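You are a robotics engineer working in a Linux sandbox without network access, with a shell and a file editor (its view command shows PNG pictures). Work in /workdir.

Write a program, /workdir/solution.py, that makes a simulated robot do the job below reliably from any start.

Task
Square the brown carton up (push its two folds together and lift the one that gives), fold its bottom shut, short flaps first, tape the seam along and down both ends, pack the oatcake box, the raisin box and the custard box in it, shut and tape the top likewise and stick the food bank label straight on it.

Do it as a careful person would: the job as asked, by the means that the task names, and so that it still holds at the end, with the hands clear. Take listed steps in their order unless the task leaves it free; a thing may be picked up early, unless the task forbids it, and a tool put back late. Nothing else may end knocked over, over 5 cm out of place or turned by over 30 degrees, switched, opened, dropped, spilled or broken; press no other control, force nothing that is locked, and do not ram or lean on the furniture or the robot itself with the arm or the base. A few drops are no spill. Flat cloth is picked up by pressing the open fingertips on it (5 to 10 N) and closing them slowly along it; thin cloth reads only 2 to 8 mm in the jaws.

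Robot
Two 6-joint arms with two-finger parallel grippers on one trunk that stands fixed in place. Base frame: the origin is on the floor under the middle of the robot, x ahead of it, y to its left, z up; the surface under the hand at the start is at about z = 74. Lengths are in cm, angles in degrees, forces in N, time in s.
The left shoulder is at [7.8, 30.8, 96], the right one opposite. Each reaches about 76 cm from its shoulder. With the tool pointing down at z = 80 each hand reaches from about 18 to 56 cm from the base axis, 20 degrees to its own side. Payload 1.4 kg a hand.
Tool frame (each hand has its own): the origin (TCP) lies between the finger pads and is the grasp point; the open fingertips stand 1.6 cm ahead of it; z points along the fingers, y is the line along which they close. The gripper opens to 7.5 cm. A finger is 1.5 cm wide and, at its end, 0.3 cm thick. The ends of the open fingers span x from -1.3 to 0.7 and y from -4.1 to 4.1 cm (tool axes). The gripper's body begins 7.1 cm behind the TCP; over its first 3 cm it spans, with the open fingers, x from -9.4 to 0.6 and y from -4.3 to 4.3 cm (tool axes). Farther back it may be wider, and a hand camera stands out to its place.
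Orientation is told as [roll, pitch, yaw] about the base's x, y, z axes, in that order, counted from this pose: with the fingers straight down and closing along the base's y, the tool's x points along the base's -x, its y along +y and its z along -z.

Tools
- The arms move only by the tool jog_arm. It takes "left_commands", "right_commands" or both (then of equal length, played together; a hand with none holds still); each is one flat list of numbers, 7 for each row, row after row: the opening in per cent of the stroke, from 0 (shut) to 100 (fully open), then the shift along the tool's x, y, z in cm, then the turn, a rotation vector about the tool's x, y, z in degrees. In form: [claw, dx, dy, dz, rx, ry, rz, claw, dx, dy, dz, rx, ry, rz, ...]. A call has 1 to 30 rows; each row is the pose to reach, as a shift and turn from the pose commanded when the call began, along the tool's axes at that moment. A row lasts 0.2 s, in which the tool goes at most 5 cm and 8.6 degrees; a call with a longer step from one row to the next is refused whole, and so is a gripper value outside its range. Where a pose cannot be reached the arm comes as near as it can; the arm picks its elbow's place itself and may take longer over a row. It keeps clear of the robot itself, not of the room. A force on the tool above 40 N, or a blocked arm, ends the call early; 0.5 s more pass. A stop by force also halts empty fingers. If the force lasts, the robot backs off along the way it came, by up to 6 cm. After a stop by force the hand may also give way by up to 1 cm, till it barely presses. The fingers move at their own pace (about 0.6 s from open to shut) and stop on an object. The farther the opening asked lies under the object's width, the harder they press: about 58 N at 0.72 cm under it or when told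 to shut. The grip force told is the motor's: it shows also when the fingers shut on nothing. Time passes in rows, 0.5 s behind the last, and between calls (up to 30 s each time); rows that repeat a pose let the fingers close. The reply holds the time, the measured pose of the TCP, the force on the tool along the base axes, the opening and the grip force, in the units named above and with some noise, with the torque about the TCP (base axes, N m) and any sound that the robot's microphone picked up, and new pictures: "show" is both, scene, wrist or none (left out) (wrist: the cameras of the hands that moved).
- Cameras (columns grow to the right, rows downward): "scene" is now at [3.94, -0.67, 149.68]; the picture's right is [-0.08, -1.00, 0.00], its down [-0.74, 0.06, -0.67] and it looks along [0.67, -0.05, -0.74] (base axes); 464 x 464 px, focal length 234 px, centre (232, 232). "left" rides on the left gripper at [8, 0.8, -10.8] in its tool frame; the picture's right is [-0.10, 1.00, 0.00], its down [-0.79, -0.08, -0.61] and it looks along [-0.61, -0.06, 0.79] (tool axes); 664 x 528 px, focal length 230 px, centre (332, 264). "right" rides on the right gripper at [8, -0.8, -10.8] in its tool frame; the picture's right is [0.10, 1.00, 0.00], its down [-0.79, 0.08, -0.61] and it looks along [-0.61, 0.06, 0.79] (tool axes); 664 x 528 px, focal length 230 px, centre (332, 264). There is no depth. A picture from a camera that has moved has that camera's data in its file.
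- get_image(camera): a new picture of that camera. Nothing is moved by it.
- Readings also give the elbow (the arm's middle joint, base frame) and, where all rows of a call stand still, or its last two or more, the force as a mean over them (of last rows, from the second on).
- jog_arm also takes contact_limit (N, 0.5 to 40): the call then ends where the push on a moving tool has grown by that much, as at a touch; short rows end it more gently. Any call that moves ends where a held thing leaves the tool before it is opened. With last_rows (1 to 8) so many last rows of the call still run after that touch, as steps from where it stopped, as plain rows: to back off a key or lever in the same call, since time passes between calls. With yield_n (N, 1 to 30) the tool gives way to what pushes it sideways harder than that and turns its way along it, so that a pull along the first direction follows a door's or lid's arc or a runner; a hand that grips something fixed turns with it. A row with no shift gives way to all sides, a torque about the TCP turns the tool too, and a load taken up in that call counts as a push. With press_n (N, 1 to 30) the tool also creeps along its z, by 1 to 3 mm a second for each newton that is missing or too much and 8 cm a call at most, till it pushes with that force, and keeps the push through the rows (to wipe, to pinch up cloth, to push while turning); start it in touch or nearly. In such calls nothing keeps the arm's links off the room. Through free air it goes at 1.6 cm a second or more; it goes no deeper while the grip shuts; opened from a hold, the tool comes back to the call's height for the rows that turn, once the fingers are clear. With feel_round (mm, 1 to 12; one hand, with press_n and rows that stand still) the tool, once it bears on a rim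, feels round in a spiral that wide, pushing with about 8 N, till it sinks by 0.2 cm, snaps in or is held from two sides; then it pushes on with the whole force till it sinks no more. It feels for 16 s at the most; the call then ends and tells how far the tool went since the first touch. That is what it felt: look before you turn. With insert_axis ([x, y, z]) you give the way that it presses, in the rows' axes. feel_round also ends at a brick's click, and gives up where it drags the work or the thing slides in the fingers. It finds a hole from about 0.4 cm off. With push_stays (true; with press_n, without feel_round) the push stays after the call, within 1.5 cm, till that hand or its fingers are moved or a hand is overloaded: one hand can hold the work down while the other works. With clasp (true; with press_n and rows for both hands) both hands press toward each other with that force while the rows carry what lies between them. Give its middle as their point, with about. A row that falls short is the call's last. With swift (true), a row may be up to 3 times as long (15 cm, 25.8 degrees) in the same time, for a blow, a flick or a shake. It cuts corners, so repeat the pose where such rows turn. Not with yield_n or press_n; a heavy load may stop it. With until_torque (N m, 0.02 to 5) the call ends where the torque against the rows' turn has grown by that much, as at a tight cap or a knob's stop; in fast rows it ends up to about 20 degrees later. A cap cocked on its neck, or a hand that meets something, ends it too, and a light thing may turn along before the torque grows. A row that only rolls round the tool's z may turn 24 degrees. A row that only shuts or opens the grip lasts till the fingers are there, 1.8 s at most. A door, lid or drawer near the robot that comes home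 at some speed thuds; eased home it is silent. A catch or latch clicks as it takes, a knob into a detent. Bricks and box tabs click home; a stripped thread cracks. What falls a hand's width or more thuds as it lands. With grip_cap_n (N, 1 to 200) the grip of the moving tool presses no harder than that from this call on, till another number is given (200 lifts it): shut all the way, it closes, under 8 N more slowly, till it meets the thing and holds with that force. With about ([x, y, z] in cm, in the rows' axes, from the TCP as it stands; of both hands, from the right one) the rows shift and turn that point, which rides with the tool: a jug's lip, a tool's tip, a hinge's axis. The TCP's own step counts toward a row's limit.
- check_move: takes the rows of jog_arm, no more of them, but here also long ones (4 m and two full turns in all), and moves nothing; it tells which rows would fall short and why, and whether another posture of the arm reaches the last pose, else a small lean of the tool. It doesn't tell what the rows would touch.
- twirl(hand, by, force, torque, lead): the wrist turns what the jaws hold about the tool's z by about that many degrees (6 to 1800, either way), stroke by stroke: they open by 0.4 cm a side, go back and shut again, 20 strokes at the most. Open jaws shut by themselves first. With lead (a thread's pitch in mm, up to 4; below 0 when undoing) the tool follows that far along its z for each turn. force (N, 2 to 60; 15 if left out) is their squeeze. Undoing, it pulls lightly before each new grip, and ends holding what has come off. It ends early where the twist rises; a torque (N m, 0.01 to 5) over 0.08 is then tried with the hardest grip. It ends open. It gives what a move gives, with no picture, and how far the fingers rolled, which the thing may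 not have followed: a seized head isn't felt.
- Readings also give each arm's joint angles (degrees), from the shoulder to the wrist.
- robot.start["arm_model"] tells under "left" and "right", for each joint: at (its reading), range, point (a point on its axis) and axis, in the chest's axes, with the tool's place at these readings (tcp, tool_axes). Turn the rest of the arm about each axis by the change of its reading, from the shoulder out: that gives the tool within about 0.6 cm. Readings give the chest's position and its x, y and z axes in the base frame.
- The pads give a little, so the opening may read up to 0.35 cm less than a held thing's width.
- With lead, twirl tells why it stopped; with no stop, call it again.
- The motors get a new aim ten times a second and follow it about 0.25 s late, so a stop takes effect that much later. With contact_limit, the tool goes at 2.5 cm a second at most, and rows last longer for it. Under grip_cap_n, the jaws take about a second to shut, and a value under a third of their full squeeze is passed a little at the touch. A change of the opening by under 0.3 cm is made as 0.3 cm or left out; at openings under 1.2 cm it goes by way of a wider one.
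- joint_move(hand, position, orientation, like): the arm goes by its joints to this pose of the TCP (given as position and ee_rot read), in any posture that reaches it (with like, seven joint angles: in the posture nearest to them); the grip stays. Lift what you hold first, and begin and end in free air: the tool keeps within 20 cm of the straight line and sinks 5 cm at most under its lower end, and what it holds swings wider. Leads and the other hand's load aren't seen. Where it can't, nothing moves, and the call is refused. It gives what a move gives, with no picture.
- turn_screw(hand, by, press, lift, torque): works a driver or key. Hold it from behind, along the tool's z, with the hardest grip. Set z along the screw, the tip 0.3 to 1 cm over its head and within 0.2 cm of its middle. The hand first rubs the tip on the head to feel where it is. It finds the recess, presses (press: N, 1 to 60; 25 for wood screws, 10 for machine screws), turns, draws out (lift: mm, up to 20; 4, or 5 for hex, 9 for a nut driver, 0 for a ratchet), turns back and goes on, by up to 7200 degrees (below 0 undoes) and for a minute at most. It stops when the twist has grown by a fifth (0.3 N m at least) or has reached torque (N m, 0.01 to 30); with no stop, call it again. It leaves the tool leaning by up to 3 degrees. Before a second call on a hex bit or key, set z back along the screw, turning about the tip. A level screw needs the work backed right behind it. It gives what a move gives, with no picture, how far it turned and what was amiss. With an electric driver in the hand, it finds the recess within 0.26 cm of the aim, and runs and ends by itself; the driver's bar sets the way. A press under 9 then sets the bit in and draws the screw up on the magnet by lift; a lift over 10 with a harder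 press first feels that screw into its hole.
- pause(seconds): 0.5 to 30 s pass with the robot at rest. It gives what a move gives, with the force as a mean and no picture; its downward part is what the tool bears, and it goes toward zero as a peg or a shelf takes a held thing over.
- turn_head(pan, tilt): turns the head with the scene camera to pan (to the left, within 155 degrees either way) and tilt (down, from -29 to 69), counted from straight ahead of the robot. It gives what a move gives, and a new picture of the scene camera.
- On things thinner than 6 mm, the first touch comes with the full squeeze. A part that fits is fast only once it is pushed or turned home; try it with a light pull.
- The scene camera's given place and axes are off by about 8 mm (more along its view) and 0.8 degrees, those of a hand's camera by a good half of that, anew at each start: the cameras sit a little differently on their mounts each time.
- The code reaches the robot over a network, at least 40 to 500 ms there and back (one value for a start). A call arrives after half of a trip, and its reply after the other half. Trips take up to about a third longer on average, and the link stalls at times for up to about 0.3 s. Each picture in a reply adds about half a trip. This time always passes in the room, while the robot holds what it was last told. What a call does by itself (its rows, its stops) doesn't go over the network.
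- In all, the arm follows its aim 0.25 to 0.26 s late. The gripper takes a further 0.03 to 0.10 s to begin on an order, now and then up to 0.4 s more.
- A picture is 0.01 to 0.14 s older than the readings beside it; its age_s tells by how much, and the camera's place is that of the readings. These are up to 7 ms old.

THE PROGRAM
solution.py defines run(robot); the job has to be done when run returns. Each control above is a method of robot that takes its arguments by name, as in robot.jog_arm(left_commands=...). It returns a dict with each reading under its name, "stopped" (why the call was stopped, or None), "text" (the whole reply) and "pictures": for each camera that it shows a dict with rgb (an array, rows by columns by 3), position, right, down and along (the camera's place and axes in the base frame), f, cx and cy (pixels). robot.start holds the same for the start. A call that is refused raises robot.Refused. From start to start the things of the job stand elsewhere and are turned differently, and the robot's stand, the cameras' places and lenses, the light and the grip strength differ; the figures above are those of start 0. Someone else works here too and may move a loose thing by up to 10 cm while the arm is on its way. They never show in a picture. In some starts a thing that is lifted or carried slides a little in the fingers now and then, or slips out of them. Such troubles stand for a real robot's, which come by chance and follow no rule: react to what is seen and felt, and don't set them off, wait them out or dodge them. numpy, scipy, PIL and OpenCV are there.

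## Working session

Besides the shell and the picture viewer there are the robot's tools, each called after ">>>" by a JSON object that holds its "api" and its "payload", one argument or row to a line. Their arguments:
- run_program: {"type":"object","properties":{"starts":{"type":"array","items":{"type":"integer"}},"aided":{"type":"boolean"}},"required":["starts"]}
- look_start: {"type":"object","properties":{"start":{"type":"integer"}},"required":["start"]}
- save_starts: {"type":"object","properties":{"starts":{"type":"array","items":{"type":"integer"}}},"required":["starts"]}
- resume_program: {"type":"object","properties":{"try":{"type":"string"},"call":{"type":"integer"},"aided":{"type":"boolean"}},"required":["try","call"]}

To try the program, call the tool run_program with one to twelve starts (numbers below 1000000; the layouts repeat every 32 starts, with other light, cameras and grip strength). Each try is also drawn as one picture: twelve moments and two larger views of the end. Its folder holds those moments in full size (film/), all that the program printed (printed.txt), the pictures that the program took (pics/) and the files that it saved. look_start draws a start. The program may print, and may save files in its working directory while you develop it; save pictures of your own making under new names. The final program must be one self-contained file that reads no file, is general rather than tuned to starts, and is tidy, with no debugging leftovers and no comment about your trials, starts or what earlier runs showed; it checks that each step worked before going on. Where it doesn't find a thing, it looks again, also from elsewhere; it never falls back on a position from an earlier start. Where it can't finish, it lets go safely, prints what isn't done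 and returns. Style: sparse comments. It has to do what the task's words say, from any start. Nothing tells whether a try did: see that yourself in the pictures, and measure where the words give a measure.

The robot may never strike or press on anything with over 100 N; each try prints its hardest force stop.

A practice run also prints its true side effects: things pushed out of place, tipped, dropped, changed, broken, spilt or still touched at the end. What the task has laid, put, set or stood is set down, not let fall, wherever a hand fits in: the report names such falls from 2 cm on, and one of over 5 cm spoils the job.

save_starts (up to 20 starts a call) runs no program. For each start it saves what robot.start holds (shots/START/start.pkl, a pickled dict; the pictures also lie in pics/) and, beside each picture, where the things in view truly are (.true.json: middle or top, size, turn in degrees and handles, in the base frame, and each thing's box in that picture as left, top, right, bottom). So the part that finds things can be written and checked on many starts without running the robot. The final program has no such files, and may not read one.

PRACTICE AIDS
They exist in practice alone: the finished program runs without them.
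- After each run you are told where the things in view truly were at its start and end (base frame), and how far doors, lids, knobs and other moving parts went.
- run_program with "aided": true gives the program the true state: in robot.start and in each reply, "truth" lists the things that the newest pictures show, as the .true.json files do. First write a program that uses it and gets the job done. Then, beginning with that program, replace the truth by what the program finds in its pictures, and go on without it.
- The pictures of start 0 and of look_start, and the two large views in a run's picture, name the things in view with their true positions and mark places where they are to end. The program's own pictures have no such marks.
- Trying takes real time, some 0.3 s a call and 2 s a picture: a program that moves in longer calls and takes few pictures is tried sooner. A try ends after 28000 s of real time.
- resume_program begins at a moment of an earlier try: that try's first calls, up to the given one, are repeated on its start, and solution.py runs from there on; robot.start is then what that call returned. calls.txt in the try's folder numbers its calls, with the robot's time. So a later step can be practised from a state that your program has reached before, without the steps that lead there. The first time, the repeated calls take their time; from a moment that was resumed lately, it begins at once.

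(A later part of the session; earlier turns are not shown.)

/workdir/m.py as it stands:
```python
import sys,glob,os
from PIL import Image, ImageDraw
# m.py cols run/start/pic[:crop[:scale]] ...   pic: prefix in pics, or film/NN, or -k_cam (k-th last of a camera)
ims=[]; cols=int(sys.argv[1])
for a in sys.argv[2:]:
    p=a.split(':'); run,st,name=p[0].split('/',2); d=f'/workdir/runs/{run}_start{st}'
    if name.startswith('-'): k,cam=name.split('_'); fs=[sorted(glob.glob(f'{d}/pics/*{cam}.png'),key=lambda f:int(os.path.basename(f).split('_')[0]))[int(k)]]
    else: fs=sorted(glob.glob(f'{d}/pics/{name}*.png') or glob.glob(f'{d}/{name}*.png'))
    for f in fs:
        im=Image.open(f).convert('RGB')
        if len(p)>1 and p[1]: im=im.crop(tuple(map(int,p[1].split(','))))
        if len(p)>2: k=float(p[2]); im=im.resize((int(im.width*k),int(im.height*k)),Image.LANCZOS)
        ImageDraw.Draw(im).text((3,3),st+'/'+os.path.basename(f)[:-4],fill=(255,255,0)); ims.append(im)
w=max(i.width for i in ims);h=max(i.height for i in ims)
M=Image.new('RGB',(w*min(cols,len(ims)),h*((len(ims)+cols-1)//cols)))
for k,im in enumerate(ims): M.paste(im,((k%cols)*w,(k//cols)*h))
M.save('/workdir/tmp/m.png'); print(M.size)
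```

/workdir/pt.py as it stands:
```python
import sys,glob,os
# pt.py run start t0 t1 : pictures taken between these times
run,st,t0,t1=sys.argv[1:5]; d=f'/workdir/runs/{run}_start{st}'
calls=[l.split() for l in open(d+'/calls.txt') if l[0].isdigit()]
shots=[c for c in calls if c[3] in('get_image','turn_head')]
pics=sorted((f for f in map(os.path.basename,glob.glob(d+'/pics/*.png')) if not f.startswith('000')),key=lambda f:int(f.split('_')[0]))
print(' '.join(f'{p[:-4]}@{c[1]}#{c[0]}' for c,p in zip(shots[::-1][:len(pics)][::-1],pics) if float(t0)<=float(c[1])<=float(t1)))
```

```bash
cd /workdir && cat src/eyes.py src/dev.py mk.py src/x1.py
```

```text
# ---------------------------------------------------------------- vision

PLATE_EDGES = 16.35, -8.2, 44.1, 85
KERNEL = np.ones((5, 5), np.uint8)


class View:
    """A picture with its camera."""

    def __init__(self, picture, mount=(0, 0, 0, 0, 0, 0)):
        self.rgb = np.asarray(picture['rgb'], np.float32)
        R = Rot.from_matrix(np.column_stack([picture[k] for k in ('right', 'down', 'along')])).as_matrix()
        self.R, self.p = R @ rotv(mount[3:]), A(*picture['position']) + R @ A(*mount[:3])
        self.f, self.centre = picture['f'], A(picture['cx'], picture['cy']) - 0.5

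    def pixels(self, points):
        q = (np.asarray(points) - self.p) @ self.R
        return self.centre + self.f * q[..., :2] / np.maximum(q[..., 2:], 0.5)

    def onto(self, pixels, z):
        """Where the rays through these pixels meet a level."""
        d = (np.asarray(pixels) - self.centre) / self.f
        d = np.concatenate([d, np.ones_like(d[..., :1])], -1) @ self.R.T
        return self.p + d * (z - self.p[2]) / np.minimum(d[..., 2:], -0.01)


def sample(image, pixels):
    grid = np.float32(pixels).reshape(len(pixels), -1, 2)
    return cv2.remap(image, grid, None, cv2.INTER_LINEAR, borderMode=cv2.BORDER_REPLICATE).reshape(pixels.shape[:-1] + image.shape[2:])


def grid(xs, ys, z):
    return np.stack(np.meshgrid(xs, ys, [z], indexing='ij'), -1)[:, :, 0]


def find_mount(picture):
    """How the scene camera sits off its given pose, from the edges of the robot's own dark base plate."""
    front, back, side, level = PLATE_EDGES
    edges = [(A(front, y, level), X) for y in np.arange(-38, 39, 1.5)]
    edges += [(A(back, s * y, level), -X) for y in np.arange(14, 39, 1.0) for s in (1, -1)]
    edges += [(A(x, s * side, level), Y * s) for x in np.r_[-6.5:0:0.4, 13.8:15.3:0.3] for s in (1, -1)]
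    points, outward = np.array(edges).transpose(1, 0, 2)
    mount, t = np.zeros(6), np.linspace(-1, 1, 81)
    for reach in (3.5, 1.6, 1.2):
        view = View(picture, mount)
        pixels = view.pixels(points[:, None] + outward[:, None] * t[:, None] * reach)
        grey = sample(view.rgb.mean(2), pixels)
        dark, light = np.median(grey[:, :15], 1), np.percentile(grey[:, -25:], 60, 1)
        k = (grey > (dark + light)[:, None] / 2).argmax(1)
        good = (light > dark * 1.5) & (dark < np.median(dark) * 1.4) & (k > 5)
        found = pixels[np.arange(len(k)), k][good]

        def misfit(m):
            off = ((View(picture, m).onto(found, level) - points[good]) * outward[good]).sum(1)
            return np.r_[off / (1 + np.abs(off) * 4) ** 0.5 / 0.6, m / A(0.5, 0.5, 1.2, 0.6, 0.6, 0.6)]

        mount = least_squares(misfit, mount).x
    return mount


def table_shade(view):
    """The table's own colour as it drifts across the picture, and on the whole."""
    h, w = view.rgb.shape[:2]
    pixels = view.pixels(grid(np.arange(22, 78, 1.5), np.arange(-70, 46, 1.5), TABLE)).reshape(-1, 2)
    pixels = pixels[((pixels > 0) & (pixels < (w - 1, h - 1))).all(1)]
    colour = np.log(sample(cv2.blur(view.rgb, (3, 3)), pixels) + 1)
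    low, high = pixels.min(0), pixels.max(0)

    def terms(p):
        u, v = np.moveaxis((np.clip(p, low, high) - low) / (high - low) - 0.5, -1, 0)
        return np.stack([u * 0 + 1, u, v, u * u, u * v, v * v], -1)

    white = np.median(colour[colour[:, 2] >= np.percentile(colour[:, 2], 60)], 0)
    colour -= white
    k, M = np.zeros((6, 3)), terms(pixels)
    for limit in (0.2, 0.12, 0.07, 0.05):
        off = colour - M @ k
        good = (np.abs(off.mean(1)) < limit * 1.5) & (np.ptp(off, axis=1) < limit * 0.7)
        k = np.linalg.solve(M[good].T @ M[good] + np.diag([0.1, 0.3, 0.3, 0.6, 0.6, 0.6]), M[good].T @ colour[good])
    return np.exp(white + terms(np.stack(np.meshgrid(np.arange(w), np.arange(h)), -1)) @ k), np.exp(white + colour[good].mean(0))


def ramp(v, low, high):
    return np.clip((v - low) / (high - low), 0, 1)


def colours(shade):
    """How much each pixel looks like each of the job's materials, from 0 to 1."""
    r, g, b = np.moveaxis(shade, -1, 0)
    total = r + g + b + 0.25
    red, yellow = (r - g) / total, (g - b) / total
    warm = ramp(red + yellow, 0.02, 0.115) * ramp(yellow - 0.25 * red, -0.01, 0.015)
    raisin = ramp(yellow - red, 0.04, 0.1) * ramp(yellow, 0.04, 0.09)
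    return {'oatcake box': ramp(-red - yellow, 0.03, 0.11) * ramp(-yellow, 0.01, 0.04),
            'raisin box': raisin,
            'custard box': ramp(red, 0.02, 0.07) * ramp(-yellow - 0.1 * red, -0.005, 0.012),
            'red': ramp(red - yellow, 0.07, 0.16) * ramp(yellow + 0.12 * red, -0.005, 0.012),
            'card': warm * (1 - raisin),
            'warmth': red + yellow,
            'dark': ramp(total, 3, 1.4) * ramp(red + yellow, 0.04, 0.02),
            'table': ramp(total, 2.5, 2.9) * ramp(np.abs(red) + np.abs(yellow), 0.04, 0.025) * ramp(red, -0.02, -0.008)}


def blobs(mask, join=1):
    """The pixels of each patch in a mask, largest first."""
    solid = np.uint8(mask > 0.5)
    count, labels = cv2.connectedComponents(cv2.dilate(solid, np.ones((join, join), np.uint8)))
    return sorted((np.argwhere((labels == i) & (solid > 0))[:, ::-1] for i in range(1, count)), key=len, reverse=True)


def fingers(shade):
    mask = colours(shade)
    return np.uint8((shade.max(2) < 0.5) & (mask['dark'] > 0.7) & (mask['oatcake box'] < 0.5))


def find_hand_mount(picture, white, arm):
    """How a hand's camera sits off its given place, from the tips of the open fingers."""
    view = View(picture)
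    dark = cv2.medianBlur(fingers(cv2.blur(view.rgb, (3, 3)) / np.float32(white)), 5)
    tips, found = [arm.point(A(0.15, s * 4, 1.6)) for s in (1, -1)], []
    for u, v in np.int32(view.pixels(tips)):
        pixels = max(blobs(dark[v - 22:v + 45, u - 30:u + 30]), key=len, default=np.zeros((1, 2)))
        found.append(pixels[pixels[:, 1] < pixels[:, 1].min() + 3].mean(0) + (u - 30, v - 22))
    fit = least_squares(lambda m: np.r_[(View(picture, (*m, 0, 0, 0)).pixels(tips) - found).ravel(), m * 2], np.zeros(3))
    return np.r_[fit.x * (fit.cost < 25), 0, 0, 0]


def paint(shape, outlines, zoom=1, holes=0):
    """Fills the hulls of some sets of pixels; the last ones may be holes."""
    canvas = np.zeros(shape[:2], np.uint8)
    for i, pixels in enumerate(outlines):
        points = np.int32(np.clip((np.asarray(pixels) + 0.5) * zoom - 0.5, -9e3, 9e3) * 16)
        cv2.fillConvexPoly(canvas, cv2.convexHull(points), int(i < len(outlines) - holes), shift=4)
    return canvas


def match(view, mask, model, starts, steps, seen, holes=0):
    """Moves a model of convex solids until its outline fits a mask; returns its numbers and the share that fits."""
    pixels = np.vstack([view.pixels(solid) for start in starts for solid in model(*start)])
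    margin = max(np.ptp(pixels, axis=0).max() * 0.3, 8)
    low = np.int32(np.clip(pixels.min(0) - margin, 0, A(*mask.shape[::-1]) - 2))
    high = np.int32(np.maximum(pixels.max(0) + margin, low + 2))
    window = np.s_[low[1]:high[1], low[0]:high[0]]
    zoom = int(np.clip(380 / (high - low).max(), 1, 6))
    gain = (2 * mask[window] - 1) * seen[window]
    gain = cv2.resize(cv2.GaussianBlur(np.float32(gain), (0, 0), 0.9), None, fx=zoom, fy=zoom)

    def cover(numbers):
        return paint(gain.shape, [view.pixels(solid) - low for solid in model(*numbers)], zoom, holes)

    def score(numbers):
        canvas = cover(numbers)
        return cv2.mean(gain, canvas)[0] * cv2.countNonZero(canvas)

    def climb(numbers, sizes):
        best = score(numbers)
        for size in sizes:
            for _ in range(12):
                moves = [numbers + s * size * step for step in np.diag(steps) for s in (1, -1)]
                moves += [(a + b) - numbers for a, b in combinations(sorted(moves, key=score)[-3:], 2)]
                top, move = max(((score(m), m) for m in moves), key=lambda m: m[0])
                if top <= best:
                    break
                best, numbers = top, move
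        return best, numbers

    rough = sorted((A(*start) for start in starts), key=score)[-3:]
    numbers = climb(max((climb(start, (1, 0.5)) for start in rough), key=lambda m: m[0])[1], (0.25, 0.12, 0.06))[1]
    inside, patch = cover(numbers) > 0, gain > 0
    return numbers, (inside & patch).sum() / max((inside & (gain < 0) | patch).sum(), 1)


def filled(mask, pixels):
    """A patch with its print and its holes filled in."""
    hull = paint(mask.shape, [pixels])
    return np.maximum(mask * cv2.dilate(hull, np.ones((3, 3), np.uint8)), cv2.erode(hull, np.ones((3, 3), np.uint8)))


def cuboid(size):
    return lambda x, y, yaw: [Block((x, y, TABLE), yaw, size - A(0.5, 0.5, 0)).corners()]


def drum(gun, radius, levels):
    return [gun.at(HUB[0] + radius * cos(a), HUB[1] + radius * sin(a), z) for a in range(0, 360, 30) for z in levels]


def red_parts(x, y, yaw):
    gun = Gun((x, y, TABLE), yaw)
    return [drum(gun, 3.7, [5.6]), Block(gun.at(0.4, 0, 1.6), yaw, (12.4, 2.1, 2.6)).corners()]


def feeder_parts(x, y, yaw):
    """The feeder's body, and the white part of the label on it."""
    label = Block((x, y, TABLE), yaw, LABEL)
    return [Block(label.at(2.6), yaw, FEEDER).corners(), Block(label.at(-1.1, 0, 7.5), yaw, (9.2, 7.6, 0)).corners()]


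def tube_parts(x, y, yaw, angle):
    tube, angle = Block((x, y, TABLE), yaw, TUBE), max(angle, 15)
    return [[tube.at(u, v - up * cos(angle), up * sin(angle) + 0.4 * (up > 0)) for u in (-12.3, 12.3) for v in (-11.1, 11.1) for up in (0, 15.2)]]


class Form:
    """A state of the carton: its size, and a model of its outline with the numbers to try."""

    def __init__(self, size, model=None, turns=range(-90, 90, 15), more=((),)):
        self.size, self.model, self.starts = size, model or cuboid(size), [(yaw, *m) for yaw in turns for m in more]


def standing(hinge, short, long):
    def parts(x, y, yaw):
        body = Block((x, y, TABLE), yaw, (2 * WIDE - 0.1, 2 * LONG - 0.1, hinge + 0.2))
        flaps = [[body.at(s * (WIDE - r * sin(long)), v, hinge + r * cos(long)) for v in (-11, 11) for r in (0, FLAP)] for s in (1, -1)]
        flaps += [[body.at(u, s * (LONG - r * sin(short)), hinge + r * cos(short)) for u in (-7.5, 7.5) for r in (0, 7)] for s in (1, -1)]
        return [body.corners(), *flaps]

    return Form(A(2 * WIDE + 0.4, 2 * LONG + 0.4, hinge + max(FLAP * cos(long), 0.3)), parts)


FLAT_FORM, LYING_FORM = Form(FLAT, cuboid(FLAT - (0.1, 0.4, 0.3))), Form(LYING, turns=range(-45, 46, 15))
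TUBE_FORM = Form(TUBE, tube_parts, range(-30, 31, 15), [(a,) for a in (30, 60, 90)])


def unfolded(carton, form):
    """The outline that a flat or opened carton has when flat, and how far its wall stands up."""
    return (carton, 0) if form is FLAT_FORM else (Block(carton.at(0, -7.6), carton.yaw, FLAT), carton.angle)


class Sight:
    """What one picture shows of the job's things; the finders give None for what they can't make out."""

    def __init__(self, view, white, arms=()):
        self.view, self.shade = view, view.rgb / np.float32(white)
        self.mask = colours(self.shade)
        self.seen = np.ones(view.rgb.shape[:2], np.uint8)
        for *centre, radius in arms:
            depth = (A(*centre) - view.p) @ view.R[:, 2]
            if depth > radius:
                cv2.circle(self.seen, tuple(map(int, view.pixels(A(*centre)))), int(view.f * (radius + 0.7) / depth + 1), 0, -1)

    def area(self, points):
        return paint(self.seen.shape, [self.view.pixels(points)])

    def share(self, kind, points):
        return sample(self.mask[kind], self.view.pixels(np.array(points)))

    def patches(self, kind, region, least, join=0.3, seen=1):
        """Patches of a material within a region, at least so many square cm large."""
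        def scale(p):
            return max((p - self.view.p) @ self.view.R[:, 2], 5) / self.view.f

        found = blobs(self.mask[kind] * self.area(region.corners()) * self.seen * seen, int(join / scale(region.foot)) + 1)
        return [p for p in found if len(p) * scale(self.view.onto(p.mean(0), TABLE + 3)) ** 2 > least]

    def table(self):
        """The table's front and left edge."""
        xs, ys = np.arange(45, 15, -0.25), np.arange(38, 75, 0.25)
        front = cv2.blur(self.share('table', grid(xs, np.arange(-55, 44, 0.25), TABLE)), (48, 3))
        edge = xs[np.argmin(front.max(1) > 0.8)] + 0.6
        side = self.share('table', grid(np.arange(edge + 3, edge + 45), ys, TABLE))
        return edge, ys[np.argmin(side.mean(0) > 0.35)] - 0.3

    def box(self, name, region):
        for pixels in self.patches(name, region, 10, 2)[:2]:
            x, y, _ = self.view.onto(pixels.mean(0), TABLE + 2.5)
            starts = [(x, y, yaw) for yaw in range(0, 180, 15)]
            (x, y, yaw), fit = match(self.view, filled(self.mask[name], pixels), cuboid(BOXES[name]), starts, (0.6, 0.6, 8), self.seen)
            if fit > 0.7:
                return Block((x, y, TABLE), wrap(yaw, 180), BOXES[name])
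        return None

    def gun(self, region):
        patches = self.patches('red', region, 5)[:3]
        places = [self.view.onto(p.mean(0), TABLE + 4.5) for p in patches]
        starts = [(*a[:2], heading(b - a) - 12) for a, b in permutations(places, 2)]
        starts += [(*(a - rotv(Z * yaw) @ X * 6)[:2], yaw) for a in places for yaw in range(-180, 180, 20)]
        if starts:
            mask = self.mask['red'] * cv2.dilate(paint(self.seen.shape, patches), KERNEL)
            (x, y, yaw), fit = match(self.view, mask, red_parts, starts, (1, 1, 5), self.seen)
            if fit > 0.65:
                return Gun((x, y, TABLE), wrap(yaw))
        return None

    def label(self, region):
        """The label on its feeder."""
        seen = self.seen * (self.mask['card'] < 0.5)
        for pixels in self.patches('dark', region, 50, 0.8)[:3]:
            x, y, _ = self.view.onto(pixels.mean(0), TABLE + 4)
            starts = [(x - 2, y, a) for a in range(-60, 61, 15)]
            mask = self.mask['dark'] * cv2.dilate(paint(seen.shape, [pixels]), KERNEL)
            (x, y, yaw), fit = match(self.view, mask, feeder_parts, starts, (1, 1, 8), seen, 1)
            white = self.area(feeder_parts(x, y, yaw)[1])
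            if fit > 0.6 and cv2.mean(seen, white)[0] > 0.7 and cv2.mean(mask, white * seen)[0] < 0.4:
                return Block((x, y, TABLE), yaw, LABEL)
        return None

    def card(self, region, gun, form, guess=None):
        """The carton in a given form, with how well that fits; what the gun's roll covers is left out."""
        seen = self.seen * (1 - self.area(drum(gun, 6.2, (0, 5.8)))) if gun else self.seen
        patches = self.patches('card', region, 60, 0.3, seen)
        if not patches:
            return None
        x, y, _ = guess.foot if guess else self.view.onto(patches[0].mean(0), TABLE + form.size[2] / 2)
        near = self.area(Block((x, y, TABLE), 0, (46, 54, form.size[2])).corners())
        mask = cv2.morphologyEx(self.mask['card'] * near, cv2.MORPH_CLOSE, KERNEL)
        starts = [(x + u, y + v, *start) for start in form.starts for u, v in ((-2, 0), (1, 0), (0, 4), (0, -4))]
        if guess:
            starts = [(*guess.foot[:2], guess.yaw, *start[1:]) for start in form.starts[-1:]]
        numbers = match(self.view, mask, form.model, starts, (1.5, 1.5, 6, 6)[:len(starts[0])], seen)[0]
        outline = paint(seen.shape, [self.view.pixels(part) for part in form.model(*numbers)])
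        patch = np.zeros_like(seen)
        patch[tuple(patches[0].T[::-1])] = 1
        agreed = outline * np.maximum(cv2.dilate(np.uint8(mask > 0.5), KERNEL[:3, :3]), cv2.erode(outline, KERNEL, iterations=2))
        carton = Block((*numbers[:2], TABLE), wrap(numbers[2], 180), form.size)
        carton.angle, carton.fit = numbers[-1], (agreed * seen).sum() / max((np.maximum(patch, outline) * seen).sum(), 1)
        return carton

    def tape(self, points, bare):
        """Which points look browner than the bare card does."""
        return self.share('warmth', points) > max(np.median(self.share('warmth', bare)), 0.08) * 1.24

    def taped(self, carton, height, side):
        """The share of one half of the seam that has tape on both its sides."""
        def strip(*xs):
            return [[carton.at(x, side * y, height) for x in xs] for y in np.arange(0.3, 10.1, 0.5)]

        return np.all([self.tape(strip(0.8 * s, 1.1 * s, 1.4 * s), strip(-5.5, 5.5)).any(1) for s in (1, -1)], 0).mean()

    def tape_down(self, carton, hinge):
        """How far the tape reaches down the right end wall."""
        def strip(*xs):
            return [[carton.at(x, -LONG, hinge + z) for x in xs] for z in np.arange(1, -6, -0.2)]

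        return (self.tape(strip(*np.arange(-6, 6, 0.2)), strip(-5.5, 5.5)[15:]).sum(1) * 0.2 > 3).sum() * 0.2

    def roller(self, guess):
        """The middle of the roller, from the strip of tape that runs over it."""
        xs, ys = np.arange(-6, 6, 0.15), np.arange(4.5, -4.5, -0.15)
        strip = self.share('card', grid(xs, ys, 1.4) + guess)
        wide = strip.sum(0) * 0.15 > 2.5
        k = np.argmax(wide[1:] > wide[:-1]) + 1
        run = strip[:, k + 3:k + 9].mean(1) if 1 < k < len(ys) - 9 else xs * 0
        if not 3.5 < run.sum() * 0.15 < 7:
            return None
        return guess + A(xs @ run / run.sum(), ys[k] - 1.8, 0)

    def label_end(self, guess, side):
        """The free end of the held label, against the card below it; the hand is on the given side."""
        xs, ys = np.arange(-6, 6, 0.15), np.arange(-4, 4, 0.15)
        paper = 1 - self.share('card', [[guess.at(x, side * y) for y in ys] for x in xs])
        k = np.argmax(paper.sum(0) * 0.15 > 4.5)
        run = paper[:, k + 2:k + 6].mean(1) if 0 < k < len(ys) - 9 else xs * 0
        if not 6 < run.sum() * 0.15 < 9.5:
            return None
        middle = xs @ run / run.sum() - 0.5
        rows = np.abs(xs - middle) < 3.1
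        slope, y = np.polyfit(xs[rows] - middle, side * (ys[k + 8] - paper[rows, :k + 8].sum(1) * 0.15), 1)
        return Block(guess.at(middle, y), guess.yaw + heading((1, slope)), LABEL)

    def stuck_label(self, carton, place):
        def model(x, y, yaw):
            return [Block((x, y, place.foot[2]), yaw, (LABEL[1], LABEL[0], 0)).corners()]

        top = cv2.erode(self.area(carton.corners()[4:]), KERNEL[:3, :3])
        (x, y, yaw), fit = match(self.view, 1 - self.mask['card'], model, [(*place.foot[:2], place.yaw)], (0.6, 0.6, 4), top)
        return Block((x, y, place.foot[2]), yaw, LABEL) if fit > 0.75 else None

import pickle, base64, sys, time
np.set_printoptions(precision=1, suppress=True, linewidth=200)
DRY = False; MOUNT27 = {'left': A(-0.16, 0.27, -0.78, 0, 0, 0), 'right': A(-0.44, -0.14, 0.09, 0, 0, 0)}; WHITE27 = {'left': A(175.4, 164.3, 152.7), 'right': A(200.3, 181.6, 166.)}
KNOWN = ('t:', 'left_', 'right_', 'chest', 'head', 'left joints', 'right joints', 'stops so far')
PTS = {'brown carton': (0, -7.7, 0), 'brown carton left wall': (11.2, 0, 0), 'brown carton right wall': (-11.2, 0, 0), 'brown carton back wall': (0, 7.7, 0)}
def flapstr(T): return ' '.join(''.join(w[0] for w in n.split()[2:]) + f"={t['now']:.0f}" for n, t in sorted(T.items()) if 'now' in t and abs(t['now']) > 1.5 and abs(t['now'] - 90) > 0.7 and n.split()[2:] not in (['back', 'wall'], ['right', 'wall']))
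FULL = open('full.txt', 'w'); _print = print
def out(s, loud=True):
    s = s.replace('  ', ' ').replace('[ ', '['); FULL.write(s + '\n'); FULL.flush()
    if loud: _print(s)
def print(*a): out(' '.join(map(str, a)))
def note(b, tag, *more):
    T = {t['name']: t for t in b.last.get('truth', [])}
    if tag == 'survey': more = [f"{k[:3]}{v.foot[:2]}{v.yaw:.0f}" for k, v in b.things.items() if k != 'carton']
    if tag == 'carton': c = b.things['carton']; more = [c.foot[:2], round(c.yaw, 1), f"h{c.size[2]:.1f} a{c.angle:.0f} fit{c.fit:.2f}"]
    s = f"[{tag} t{b.last['t']:.0f}] " + ' '.join(f"{m[:3]}{T[m]['centre']} y{T[m]['yaw']:.0f} t{T[m]['tilt']}" if isinstance(m, str) and m in T else f'{m:.2f}' if isinstance(m, float) else str(m) for m in more)
    for h, a in b.arm.items():
        if norm(a.aim.p - REST[h].p) > 1: s += f" {h[0].upper()}e{a.point(a.aim.at) - a.aim.p}"
    out(s + ' ' + flapstr(T), tag in LOUD)
LOUD = ()
_take = Body.take
def take(s, reply):
    for l in reply['text'].split('\n'):
        if l and not l.startswith(KNOWN): out(f"   ! t{reply['t']:.0f} " + l[:200], 'heard' not in l or 'thud' in l)
    return _take(s, reply)
Body.take = take
_standing = standing
def standing(*a): f = _standing(*a); f.key = a; return f
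def plain(v):
    if isinstance(v, Form): return {'__form': getattr(v, 'key', None) or next(k for k in ('FLAT_FORM', 'TUBE_FORM', 'LYING_FORM') if globals()[k] is v)}
    if isinstance(v, dict): return {k: plain(x) for k, x in v.items()}
    if isinstance(v, (list, tuple)): return type(v)(plain(x) for x in v)
    if type(v).__name__ in globals() and hasattr(v, '__dict__'): return {'__class': type(v).__name__, **plain({k: x for k, x in vars(v).items() if k not in ('sight', 'robot', 'last', 'left', 'right') and not k.startswith('_')})}
    return v
def build(v):
        if '__form' in v: k = v['__form']; return globals()[k] if isinstance(k, str) else standing(*k)
        d = {k: build(x) for k, x in v.items() if k != '__class'}
        if '__class' in v:
            o = object.__new__(globals()[v['__class']]); o.__dict__.update(d); return o
        return d
    if isinstance(v, (list, tuple)): return type(v)(build(x) for x in v)
    return v
def checkpoint(b, tag):
    if not DRY: pickle.dump((b.last['t'], plain(b), {k: v for k, v in b.last.items() if k != 'pictures'}), open(f'ck_{tag}.pkl', 'wb'))
def restore(robot):
    b = object.__new__(Job); b.robot = robot
    vars(b).update(vars(build(pickle.loads(base64.b64decode(RESUME))[1])))
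    b.left, b.right = b.arm['left'], b.arm['right']
    if not isinstance(b.mount, dict): b.mount = {'scene': b.mount, **MOUNT27}; b.white = WHITE27
    for a in b.arm.values(): vars(a).setdefault('paper', False)
    vars(b).setdefault('holder', None); vars(b).setdefault('rips', 0)
    b.take(b.robot.start); b.look(); return b
import sys,glob,os,pickle,base64,subprocess
# mk.py [RUN@tag] [until=tag] [loud=a,b] [files...]
os.chdir('/workdir'); extra="RESUME = None\n"; opt=dict(until='',loud='',tries='2'); files=[]
for a in sys.argv[1:]:
    if '@' in a:
        run,tag=a.split('@'); d=[r for r in sorted(glob.glob('runs/*')) if os.path.basename(r).startswith(run)][0]
        raw=open(f'{d}/ck_{tag}.pkl','rb').read(); t=pickle.loads(raw)[0]
        calls=[l.split() for l in open(d+'/calls.txt') if l[0].isdigit()]
        n=min(calls,key=lambda c:abs(float(c[1])-t)); print('resume',os.path.basename(d),'call',n,t)
        extra=f"RESUME = {base64.b64encode(raw).decode()!r}\nSTAGE = {tag!r}\n"
    elif '=' in a: k,v=a.split('='); opt[k]=v
    else: files.append(a)
open('solution.py','w').write(''.join(open(f'src/{f}.py').read() for f in ['kin','bot','poses','eyes','dev','job','main']+files)+extra+f"TRIES = {opt['tries']}\nUNTIL = {opt['until']!r}\nLOUD = {tuple(opt['loud'].split(','))!r}\n")
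subprocess.run(['python3','-m','py_compile','solution.py']); subprocess.run(['date'])

def run(robot):
    self = b = restore(robot); carton = b.position()
    b.touch_flaps(lambda out: {h: flap_aim(carton, b.hinge, h, True, 0, out) for h in HANDS})
    b.look(); b.peer('right')
    b.crease(carton, True, HANDS, (12, 18, 24, 30))
    note(b, 'crease', 'brown carton', b.right.point(), b.right.force, b.left.force)
    b.look(); b.peer('right'); b.peer('left')
    robot.turn_head(pan=150, tilt=-20)
```

```bash
cd /workdir && cat src/kin.py; cat lg.sh tmp/jb.py tmp/base.py; ls runs | tail -30; nproc
```

```text
import re
from itertools import combinations, permutations, product

import cv2
import numpy as np
from scipy.optimize import least_squares
from scipy.spatial.transform import Rotation as Rot

X, Y, Z = np.eye(3)
DOWN = np.diag([-1.0, 1.0, -1.0])


def A(*v):
    return np.array(v, float)


def norm(v):
    return float(np.linalg.norm(v))


def unit(v):
    return np.asarray(v, float) / norm(v)


def sin(a):
    return np.sin(np.radians(a))


def cos(a):
    return np.cos(np.radians(a))


def wrap(a, period=360):
    return (a + period / 2) % period - period / 2


def heading(v):
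    return float(np.degrees(np.arctan2(v[1], v[0])))


def rotv(v):
    return cv2.Rodrigues(np.radians(np.asarray(v, float)))[0]


def logr(R):
    return Rot.from_matrix(R).as_rotvec(degrees=True)


def rpy(r, p, y):
    return rotv(Z * y) @ rotv(Y * p) @ rotv(X * r) @ DOWN


def to_rpy(R):
    return Rot.from_matrix(R @ DOWN).as_euler('xyz', degrees=True)


def frame(z, x):
    z = unit(z)
    x = unit(x - z * np.dot(x, z))
    return np.column_stack([x, np.cross(z, x), z])


def lean(way, tilt, roll=0):
    """Fingers tilted from straight down toward a heading, then rolled."""
    return rotv(Z * way) @ rotv(-Y * tilt) @ rotv(Z * roll) @ DOWN


# ---------------------------------------------------------------- arm model

SIDE = {'left': 1, 'right': -1}
UPPER, FORE, BEND, WRIST, HAND, CRANK = 26.4, 25.22, 13.76, 7.4, 16.55, 4.45
LIMITS = np.array([[-148, 173], [-88, 118], [28, 175], [-88, 88], [2, 178], [-118, 118]], float)
STIFFNESS = A(80, 80, 80, 10, 10, 10)
FRICTION = A(0.33, 0.52, 0.55, 0.6, 0.52, 0.35)


def ik(hand, p, R):
    """Joint angles for a TCP pose, and their least distance from a limit."""
    s, z = SIDE[hand], R[:, 2]
    w = p - CRANK * R[:, 0] - HAND * z - A(6, 30 * s, 96)
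    az = np.arctan2(w[1], w[0])
    e, n = A(np.cos(az), np.sin(az), 0), A(-np.sin(az), np.cos(az), 0)
    side = np.arcsin(np.clip(z @ n, -1, 1))
    pitch = (np.arctan2(z @ e, z[2]) + 0.5) % (2 * np.pi) - 0.5
    r = np.hypot(w[0], w[1]) - 2 - WRIST * np.sin(pitch)
    v = w[2] - WRIST * np.cos(pitch)
    elbow = np.arccos(np.clip((r * r + v * v - UPPER ** 2 - FORE ** 2) / (2 * UPPER * FORE), -1, 1))
    shoulder = np.arctan2(r, v) - np.arctan2(FORE * np.sin(elbow), UPPER + FORE * np.cos(elbow))
    x0 = np.cos(pitch) * e - np.sin(pitch) * Z
    roll = np.arctan2(R[:, 0] @ np.cross(z, x0), R[:, 0] @ x0)
    q = np.degrees([-s * az, shoulder, elbow, pitch - shoulder - elbow, s * side, -s * roll])
    q += [0, 0, BEND, -BEND, 90, 0]
    return q, min(*(q - LIMITS[:, 0]), *(LIMITS[:, 1] - q), 3 * (UPPER + FORE - 0.4 - np.hypot(r, v)))


def chain(hand, q):
    """TCP pose, and a point and the axis of each joint."""
    s = SIDE[hand]
    e, n = A(cos(q[0]), -s * sin(q[0]), 0), A(s * sin(q[0]), cos(q[0]), 0)
    pitch, side, roll = q[1] + q[2] + q[3], s * (q[4] - 90), -s * q[5]
    p0 = A(6, 30 * s, 96)
    p1 = p0 + 2 * e
    p2 = p1 + UPPER * (sin(q[1]) * e + cos(q[1]) * Z)
    p3 = p2 + FORE * (sin(q[1] + q[2] - BEND) * e + cos(q[1] + q[2] - BEND) * Z)
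    d = sin(pitch) * e + cos(pitch) * Z
    p4 = p3 + WRIST * d
    z, x0 = cos(side) * d + sin(side) * n, cos(pitch) * e - sin(pitch) * Z
    x = cos(roll) * x0 + sin(roll) * np.cross(z, x0)
    R = np.column_stack([x, np.cross(z, x), z])
    return p4 + CRANK * x + HAND * z, R, np.array([p0, p1, p2, p3, p4, p4]), np.array([-s * Z, n, n, n, -s * x0, -s * z])


def fk(hand, q):
    return chain(hand, q)[:2]


def give(hand, q, point, force):
    """Degrees by which the joints must be aimed further to exert a force at a point."""
    points, axes = chain(hand, q)[2:]
    return np.degrees(np.cross(axes, point - points) @ force / 100 / STIFFNESS)



# ---------------------------------------------------------------- arm shape

PLATE = A(16, 87)
FINGER = np.array([[-0.3, 0.1, 1.0, 0.6], [-0.6, 0.3, -0.6, 0.9], [-0.6, 0.6, -2.6, 1.2], [-2.6, 0.6, -2.6, 1.1],
                   [-1, 1, -5, 1.7], [-4.2, 1, -5, 1.7]])
PALM = np.array([[x, y, -7.4, 1.6] for x in (-0.9, -4.4, -7.9) for y in (-2.8, 0, 2.8)]
                + [[-4.4, 0, -11.5, 3], [-4.4, 0, -16.5, 3.2], [1.5, 0, -12.2, 0.9], [5, 0, -12, 0.9], [8.5, 0, -11.6, 1.9]])


def balls(hand, q, width=0):
    """The hand and forearm as spheres (x, y, z, radius); the fingers come first."""
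    p, R, joints, axes = chain(hand, q)
    finger = FINGER + [0, width / 2, 0, 0]
    tool = np.vstack([finger, finger * [1, -1, 1, 1], PALM])
    arm = [[*(joints[4] + SIDE[hand] * axes[4] * 6.5), 3.8], [*joints[3], 3.8]]
    arm += [[*(joints[2] + (joints[3] - joints[2]) * t), 3.5] for t in (0, 0.3, 0.55, 0.8)]
    return np.vstack([np.column_stack([p + tool[:, :3] @ R.T, tool[:, 3]]), arm])


def off_plate(s):
    d = s[:, [0, 2]] - PLATE
    return (np.linalg.norm(np.maximum(d, 0), axis=1) + np.minimum(d.max(1), 0) - s[:, 3]).min()


def apart(a, b):
    return (np.linalg.norm(a[:, None, :3] - b[None, :, :3], axis=2) - a[:, None, 3] - b[None, :, 3]).min()


class Block:
    """An upright cuboid: the middle of its underside, its turn and its size."""

    def __init__(self, foot, yaw, size):
        self.foot, self.yaw, self.size, self.W = A(*foot), yaw, A(*size), rotv(Z * yaw)

    def at(self, x=0, y=0, z=0):
        return self.foot + self.W @ A(x, y, z)

    def corners(self):
        return np.array([self.at(*(self.size * (x, y, z))) for z in (0, 1)
                         for x, y in ((0.5, 0.5), (0.5, -0.5), (-0.5, -0.5), (-0.5, 0.5))])

    def rim(self):
        """Points round the lower edge, as spheres of no size."""
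        c = self.corners()[:4] + Z
        points = np.vstack([np.linspace(a, b, int(norm(b - a) / 2) + 2) for a, b in zip(c, np.roll(c, 1, 0))])
        return np.column_stack([points, np.zeros(len(points))])

    def gap(self, s):
        d = np.abs((s[:, :3] - self.at(z=self.size[2] / 2)) @ self.W) - self.size / 2
        return (np.linalg.norm(np.maximum(d, 0), axis=1) + np.minimum(d.max(1), 0) - s[:, 3]).min()
# lg.sh run start pattern [n] [width]
grep -E "$3" /workdir/runs/$1_start$2/full.txt | cut -c1-${5:-150} | tail -${4:-30}
exec(open('/workdir/tmp/base.py').read())
os.chdir('/workdir/tmp')
exec(open('/workdir/src/dev.py').read()); exec(open('/workdir/src/job.py').read()); print=_print
def load(run,tag):
    d=glob.glob(f'/workdir/runs/{run}')[0]
    b=object.__new__(Job); t,s,last=pickle.load(open(f'{d}/ck_{tag}.pkl','rb')); vars(b).update(vars(build(s))); b.last=last
    b.left,b.right=b.arm['left'],b.arm['right']; return b
import sys
exec(''.join(open(f'/workdir/src/{f}.py').read() for f in ['kin','bot','poses','eyes']))
np.set_printoptions(precision=1, suppress=True, linewidth=200)
import json,glob,pickle,os
from PIL import Image
def pic(run,name):
    f=sorted(glob.glob(f'/workdir/runs/{run}*/pics/{name}*.png'))[0] if not str(run).startswith('shots') else f'/workdir/{run}/pics/000_{name}.png'
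    d=json.load(open(f[:-4]+'.json')); d['rgb']=np.array(Image.open(f).convert('RGB')); return d
def save(ims,cols=2,f='/workdir/tmp/m.png'):
    ims=[np.uint8(np.clip(i if i.ndim==3 else np.dstack([i*255]*3),0,255)) for i in ims]
    h=max(i.shape[0] for i in ims); w=max(i.shape[1] for i in ims); M=np.zeros((h*((len(ims)+cols-1)//cols),w*cols,3),np.uint8)
    for k,i in enumerate(ims): M[k//cols*h:k//cols*h+i.shape[0],k%cols*w:k%cols*w+i.shape[1]]=i
    Image.fromarray(M).save(f)
090_start0
091_start8
092_start21
093_start21
094_start21
095_start17
096_start0
096_start13
096_start17
096_start2
096_start21
096_start8
097_start21
098_start21
099_start21
100_start21
101_start13
101_start17
101_start18
101_start2
101_start21
101_start22
101_start25
101_start26
101_start29
101_start31
101_start5
101_start8
102_start2
103_start2
2
```

```bash
cd /workdir && grep -vE "^\[(crease|crs|roll|survey|carton|unmoved|pack|feeder|pin)" runs/101_start18/full.txt | grep -v "heard.*rip" | cut -c1-190 | tail -45
```

```text
== begin 4.5
[box t15] oat[26.7, 14.4, 76.0] y83 t0 5.59 Le[0.1 0.2 -0.1] lw=2
[box t40] cus[47.1, 7.4, 76.1] y-91 t0 5.47 Le[0.1 -0.2 0.4] lw=2
[box t64] rai[38.3, 5.5, 75.8] y-98 t0 5.40 Le[-0.2 0.1 -0.1] lw=2
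== clear 73.9
== room 100.1
[lay t100] [41. -6. 74.] 0 1.27 -15.01 
[lay t124] [41. -6. 74.] 0 1.27 1.09 
[under t145] -1.13 Le[-0.1 -0.4 -0.3] Re[-0.2 -0.9 -0.3] bbf=2 lw=2
[raised t150] Le[0.1 -0.4 -0.3] Re[-0.2 1.8 0.9] bbf=2 lw=2
square_up: the fold did not come up
[lay t161] [41. -6. 74.] 0 1.27 0.14 
[lay t175] [41. -6. 74.] 0 1.27 1.05 
[under t196] -0.85 Le[-0.1 -0.4 -0.4] Re[-0.3 -1.1 -0.3] lw=2
[raised t201] Le[-0.1 -0.4 -0.4] Re[-0.3 1.8 1. ] lw=2
square_up: the fold did not come up
[lay t212] [41. -6. 74.] 0 1.27 0.39 
[lay t226] [41. -6. 74.] 0 1.27 0.93 
[under t247] -0.81 Le[-0.1 -0.4 -0.4] Re[0.1 -1.2 -0.3] lw=2
[raised t252] Le[-0.1 -0.4 -0.4] Re[-1.3 1.3 0.5] fbf=-2 lw=64
[bent t257] 135 Le[0.1 -0.4 -0.4] Re[-5.8 -0.1 0.2] fbf=-6 ftf=2 lw=135
== square 283.2
[stood t303] Re[-0.3 -0.1 0. ] bbf=3 lw=89
[carried t304] Re[0.1 0.2 -0.5] lw=80
== upend 313.7
[short t342] Le[0.1 0. -0.4] Re[0.  0.1 -0.3] ftf=2 lbf=91 lw=87 rbf=93
== short1 346.8
[short t381] Le[0.  0. -0.2] Re[0.1 -0.1 -0.3] bbf=52 fbf=53 lbf=88 lw=89 rbf=89
== long1 385.9
[held t398] Le[0.5 0.1 -0.1] bbf=80 lw=89
[gun t408] 2.21 Le[0.5 0.1 -0.1] Re[-0.  0.2 0. ] bbf=80 lw=89
  ! t410 stopped in row 6 (right hand): the held thing left the tool; the commanded pose is now the measured one
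tape_end: an arm was stopped
[clasp t431] 0.15 Le[0.2 0.4 0.1] Re[-0.1 -0.5 -0.2] bbf=52 fbf=53 lbf=89 lw=87 rbf=89
[swung t433] Le[-0.3 0.1 -0.3] Re[0.1 -0. -0.1] bbf=52 fbf=53 lbf=89 lw=87 rbf=89
[held t451] Le[0.4 0.6 -0.1] bbf=81 lw=87
[gun t461] 2.21 Le[0.4 0.6 -0.1] Re[0.1 0.2 0. ] bbf=81 lw=87
  ! t495 heard: snap
  ! t501 heard: thud
  ! t501 stopped in row 22 (right hand): the held thing left the tool; the commanded pose is now the measured one
tape_end: an arm was stopped on its way
  ! t542 right hand out of reach, approached as far as the arm can: row 1 (row 1: the arm can't take that pose from this posture; short by 0.0 cm and 3.0 degrees)
tape_end: an arm was stopped
TROUBLE tape1 an arm was stopped 543.6
END tape1 543.6
```

```bash
cd /workdir && ls runs/101_start18; tail -30 runs/101_start18/printed.txt | cut -c1-250; python3 pt.py 101 18 380 560
```

```text
calls.txt
ck_begin.pkl
ck_clear.pkl
ck_long1.pkl
ck_room.pkl
ck_short1.pkl
ck_square.pkl
ck_upend.pkl
film
film.png
full.txt
pics
printed.txt
solution.py
square_up: the fold did not come up
square_up: the fold did not come up
  ! t410 stopped in row 6 (right hand): the held thing left the tool; the commanded pose is now the measured one
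tape_end: an arm was stopped
  ! t501 heard: thud
  ! t501 stopped in row 22 (right hand): the held thing left the tool; the commanded pose is now the measured one
tape_end: an arm was stopped on its way
  ! t542 right hand out of reach, approached as far as the arm can: row 1 (row 1: the arm can't take that pose from this posture; short by 0.0 cm and 3.0 degrees)
tape_end: an arm was stopped
TROUBLE tape1 an arm was stopped 543.6
END tape1 543.6
237_scene@386.0#209 238_scene@386.7#210 239_scene@387.1#211 241_scene@392.3#213 248_right@402.4#220 258_scene@419.5#229 259_scene@419.9#230 261_scene@425.5#232 270_scene@440.1#241 272_scene@445.7#243 279_right@455.8#250 290_scene@471.5#260 309_scene@509.9#278 311_right@515.0#280 318_scene@529.0#287 320_right@533.5#289 326_scene@543.7#295 327_scene@546.6#296
```

```bash
cd /workdir && python3 m.py 3 101/18/248 101/18/258 101/18/290 101/18/309 101/18/320 101/18/326; awk '/t39[0-9]/,0' runs/101_start18/full.txt | grep -E "survey|unmoved tape|roller|gun" | cut -c1-200; sed -n 222,230p runs/101_start18/calls.txt; sed -n 274,296p runs/101_start18/calls.txt
```

```text
(1992, 1056)
[unmoved t402] tape gun [0.1 0.1] -2.10 Le[0.5 0.1 -0.1] Re[-0.2 0.  0.1] bbf=80 lw=89
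[gun t408] 2.21 Le[0.5 0.1 -0.1] Re[-0.  0.2 0. ] bbf=80 lw=89
[survey t419] fee[64.  9.6]33 oat[28.3 46.9]1 cus[27.2 36.3]-88 rai[40.5 44.7]90 gun[33.5 -64.2]29 
[survey t419] fee[63.9 9.5]32 oat[28.4 46.8]1 cus[27.2 36.3]-88 rai[40.5 44.7]90 gun[33.4 -64.2]29 
[survey t440] fee[64.1 9.6]33 oat[28.3 46.8]1 cus[27.2 36.3]-88 rai[40.4 44.6]89 gun[33.4 -64.2]28 
[unmoved t456] tape gun [0.2 -0.1] -1.10 Le[0.4 0.6 -0.1] Re[-0.1 -0.  0.2] bbf=81 lw=87
[gun t461] 2.21 Le[0.4 0.6 -0.1] Re[0.1 0.2 0. ] bbf=81 lw=87
[roller t471] [1.9 -0.8 0. ] Le[0.4 0.6 -0.1] Re[0. -0. -0.1] bbf=81 lw=87
[survey t510] fee[64.1 9.6]33 oat[28.4 46.8]1 cus[27.2 36.3]-89 rai[40.4 44.6]89 gun[59.1 -56.4]90 
[unmoved t515] tape gun [-0.2 -0. ] -1.70 Re[0. -0.  0.3] 
[survey t529] fee[64.2 9.7]32 oat[28.3 46.9]1 cus[27.2 36.3]-88 rai[40.4 44.6]89 gun[52.9 -55.7]63 
[unmoved t533] tape gun [-0.3 0. ] -0.90 Re[-0.1 0.1 0.2] 
222 404.3 s jog_arm
223 405.5 s jog_arm
224 407.5 s jog_arm
225 410.1 s jog_arm
226 412.3 s jog_arm
227 414.5 s jog_arm
228 419.4 s jog_arm
229 419.5 s get_image
230 419.9 s get_image
274 500.7 s jog_arm
275 502.9 s jog_arm
276 505.1 s jog_arm
277 509.8 s jog_arm
278 509.9 s get_image
279 514.8 s jog_arm
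280 515.0 s get_image
281 516.6 s jog_arm
282 518.4 s jog_arm
283 522.6 s jog_arm
284 524.2 s jog_arm
285 525.4 s jog_arm
286 528.8 s jog_arm
287 529.0 s get_image
288 533.4 s jog_arm
289 533.5 s get_image
290 535.3 s jog_arm
291 537.3 s jog_arm
292 539.8 s jog_arm
293 541.6 s jog_arm
294 543.6 s jog_arm
295 543.7 s get_image
296 546.6 s turn_head
```

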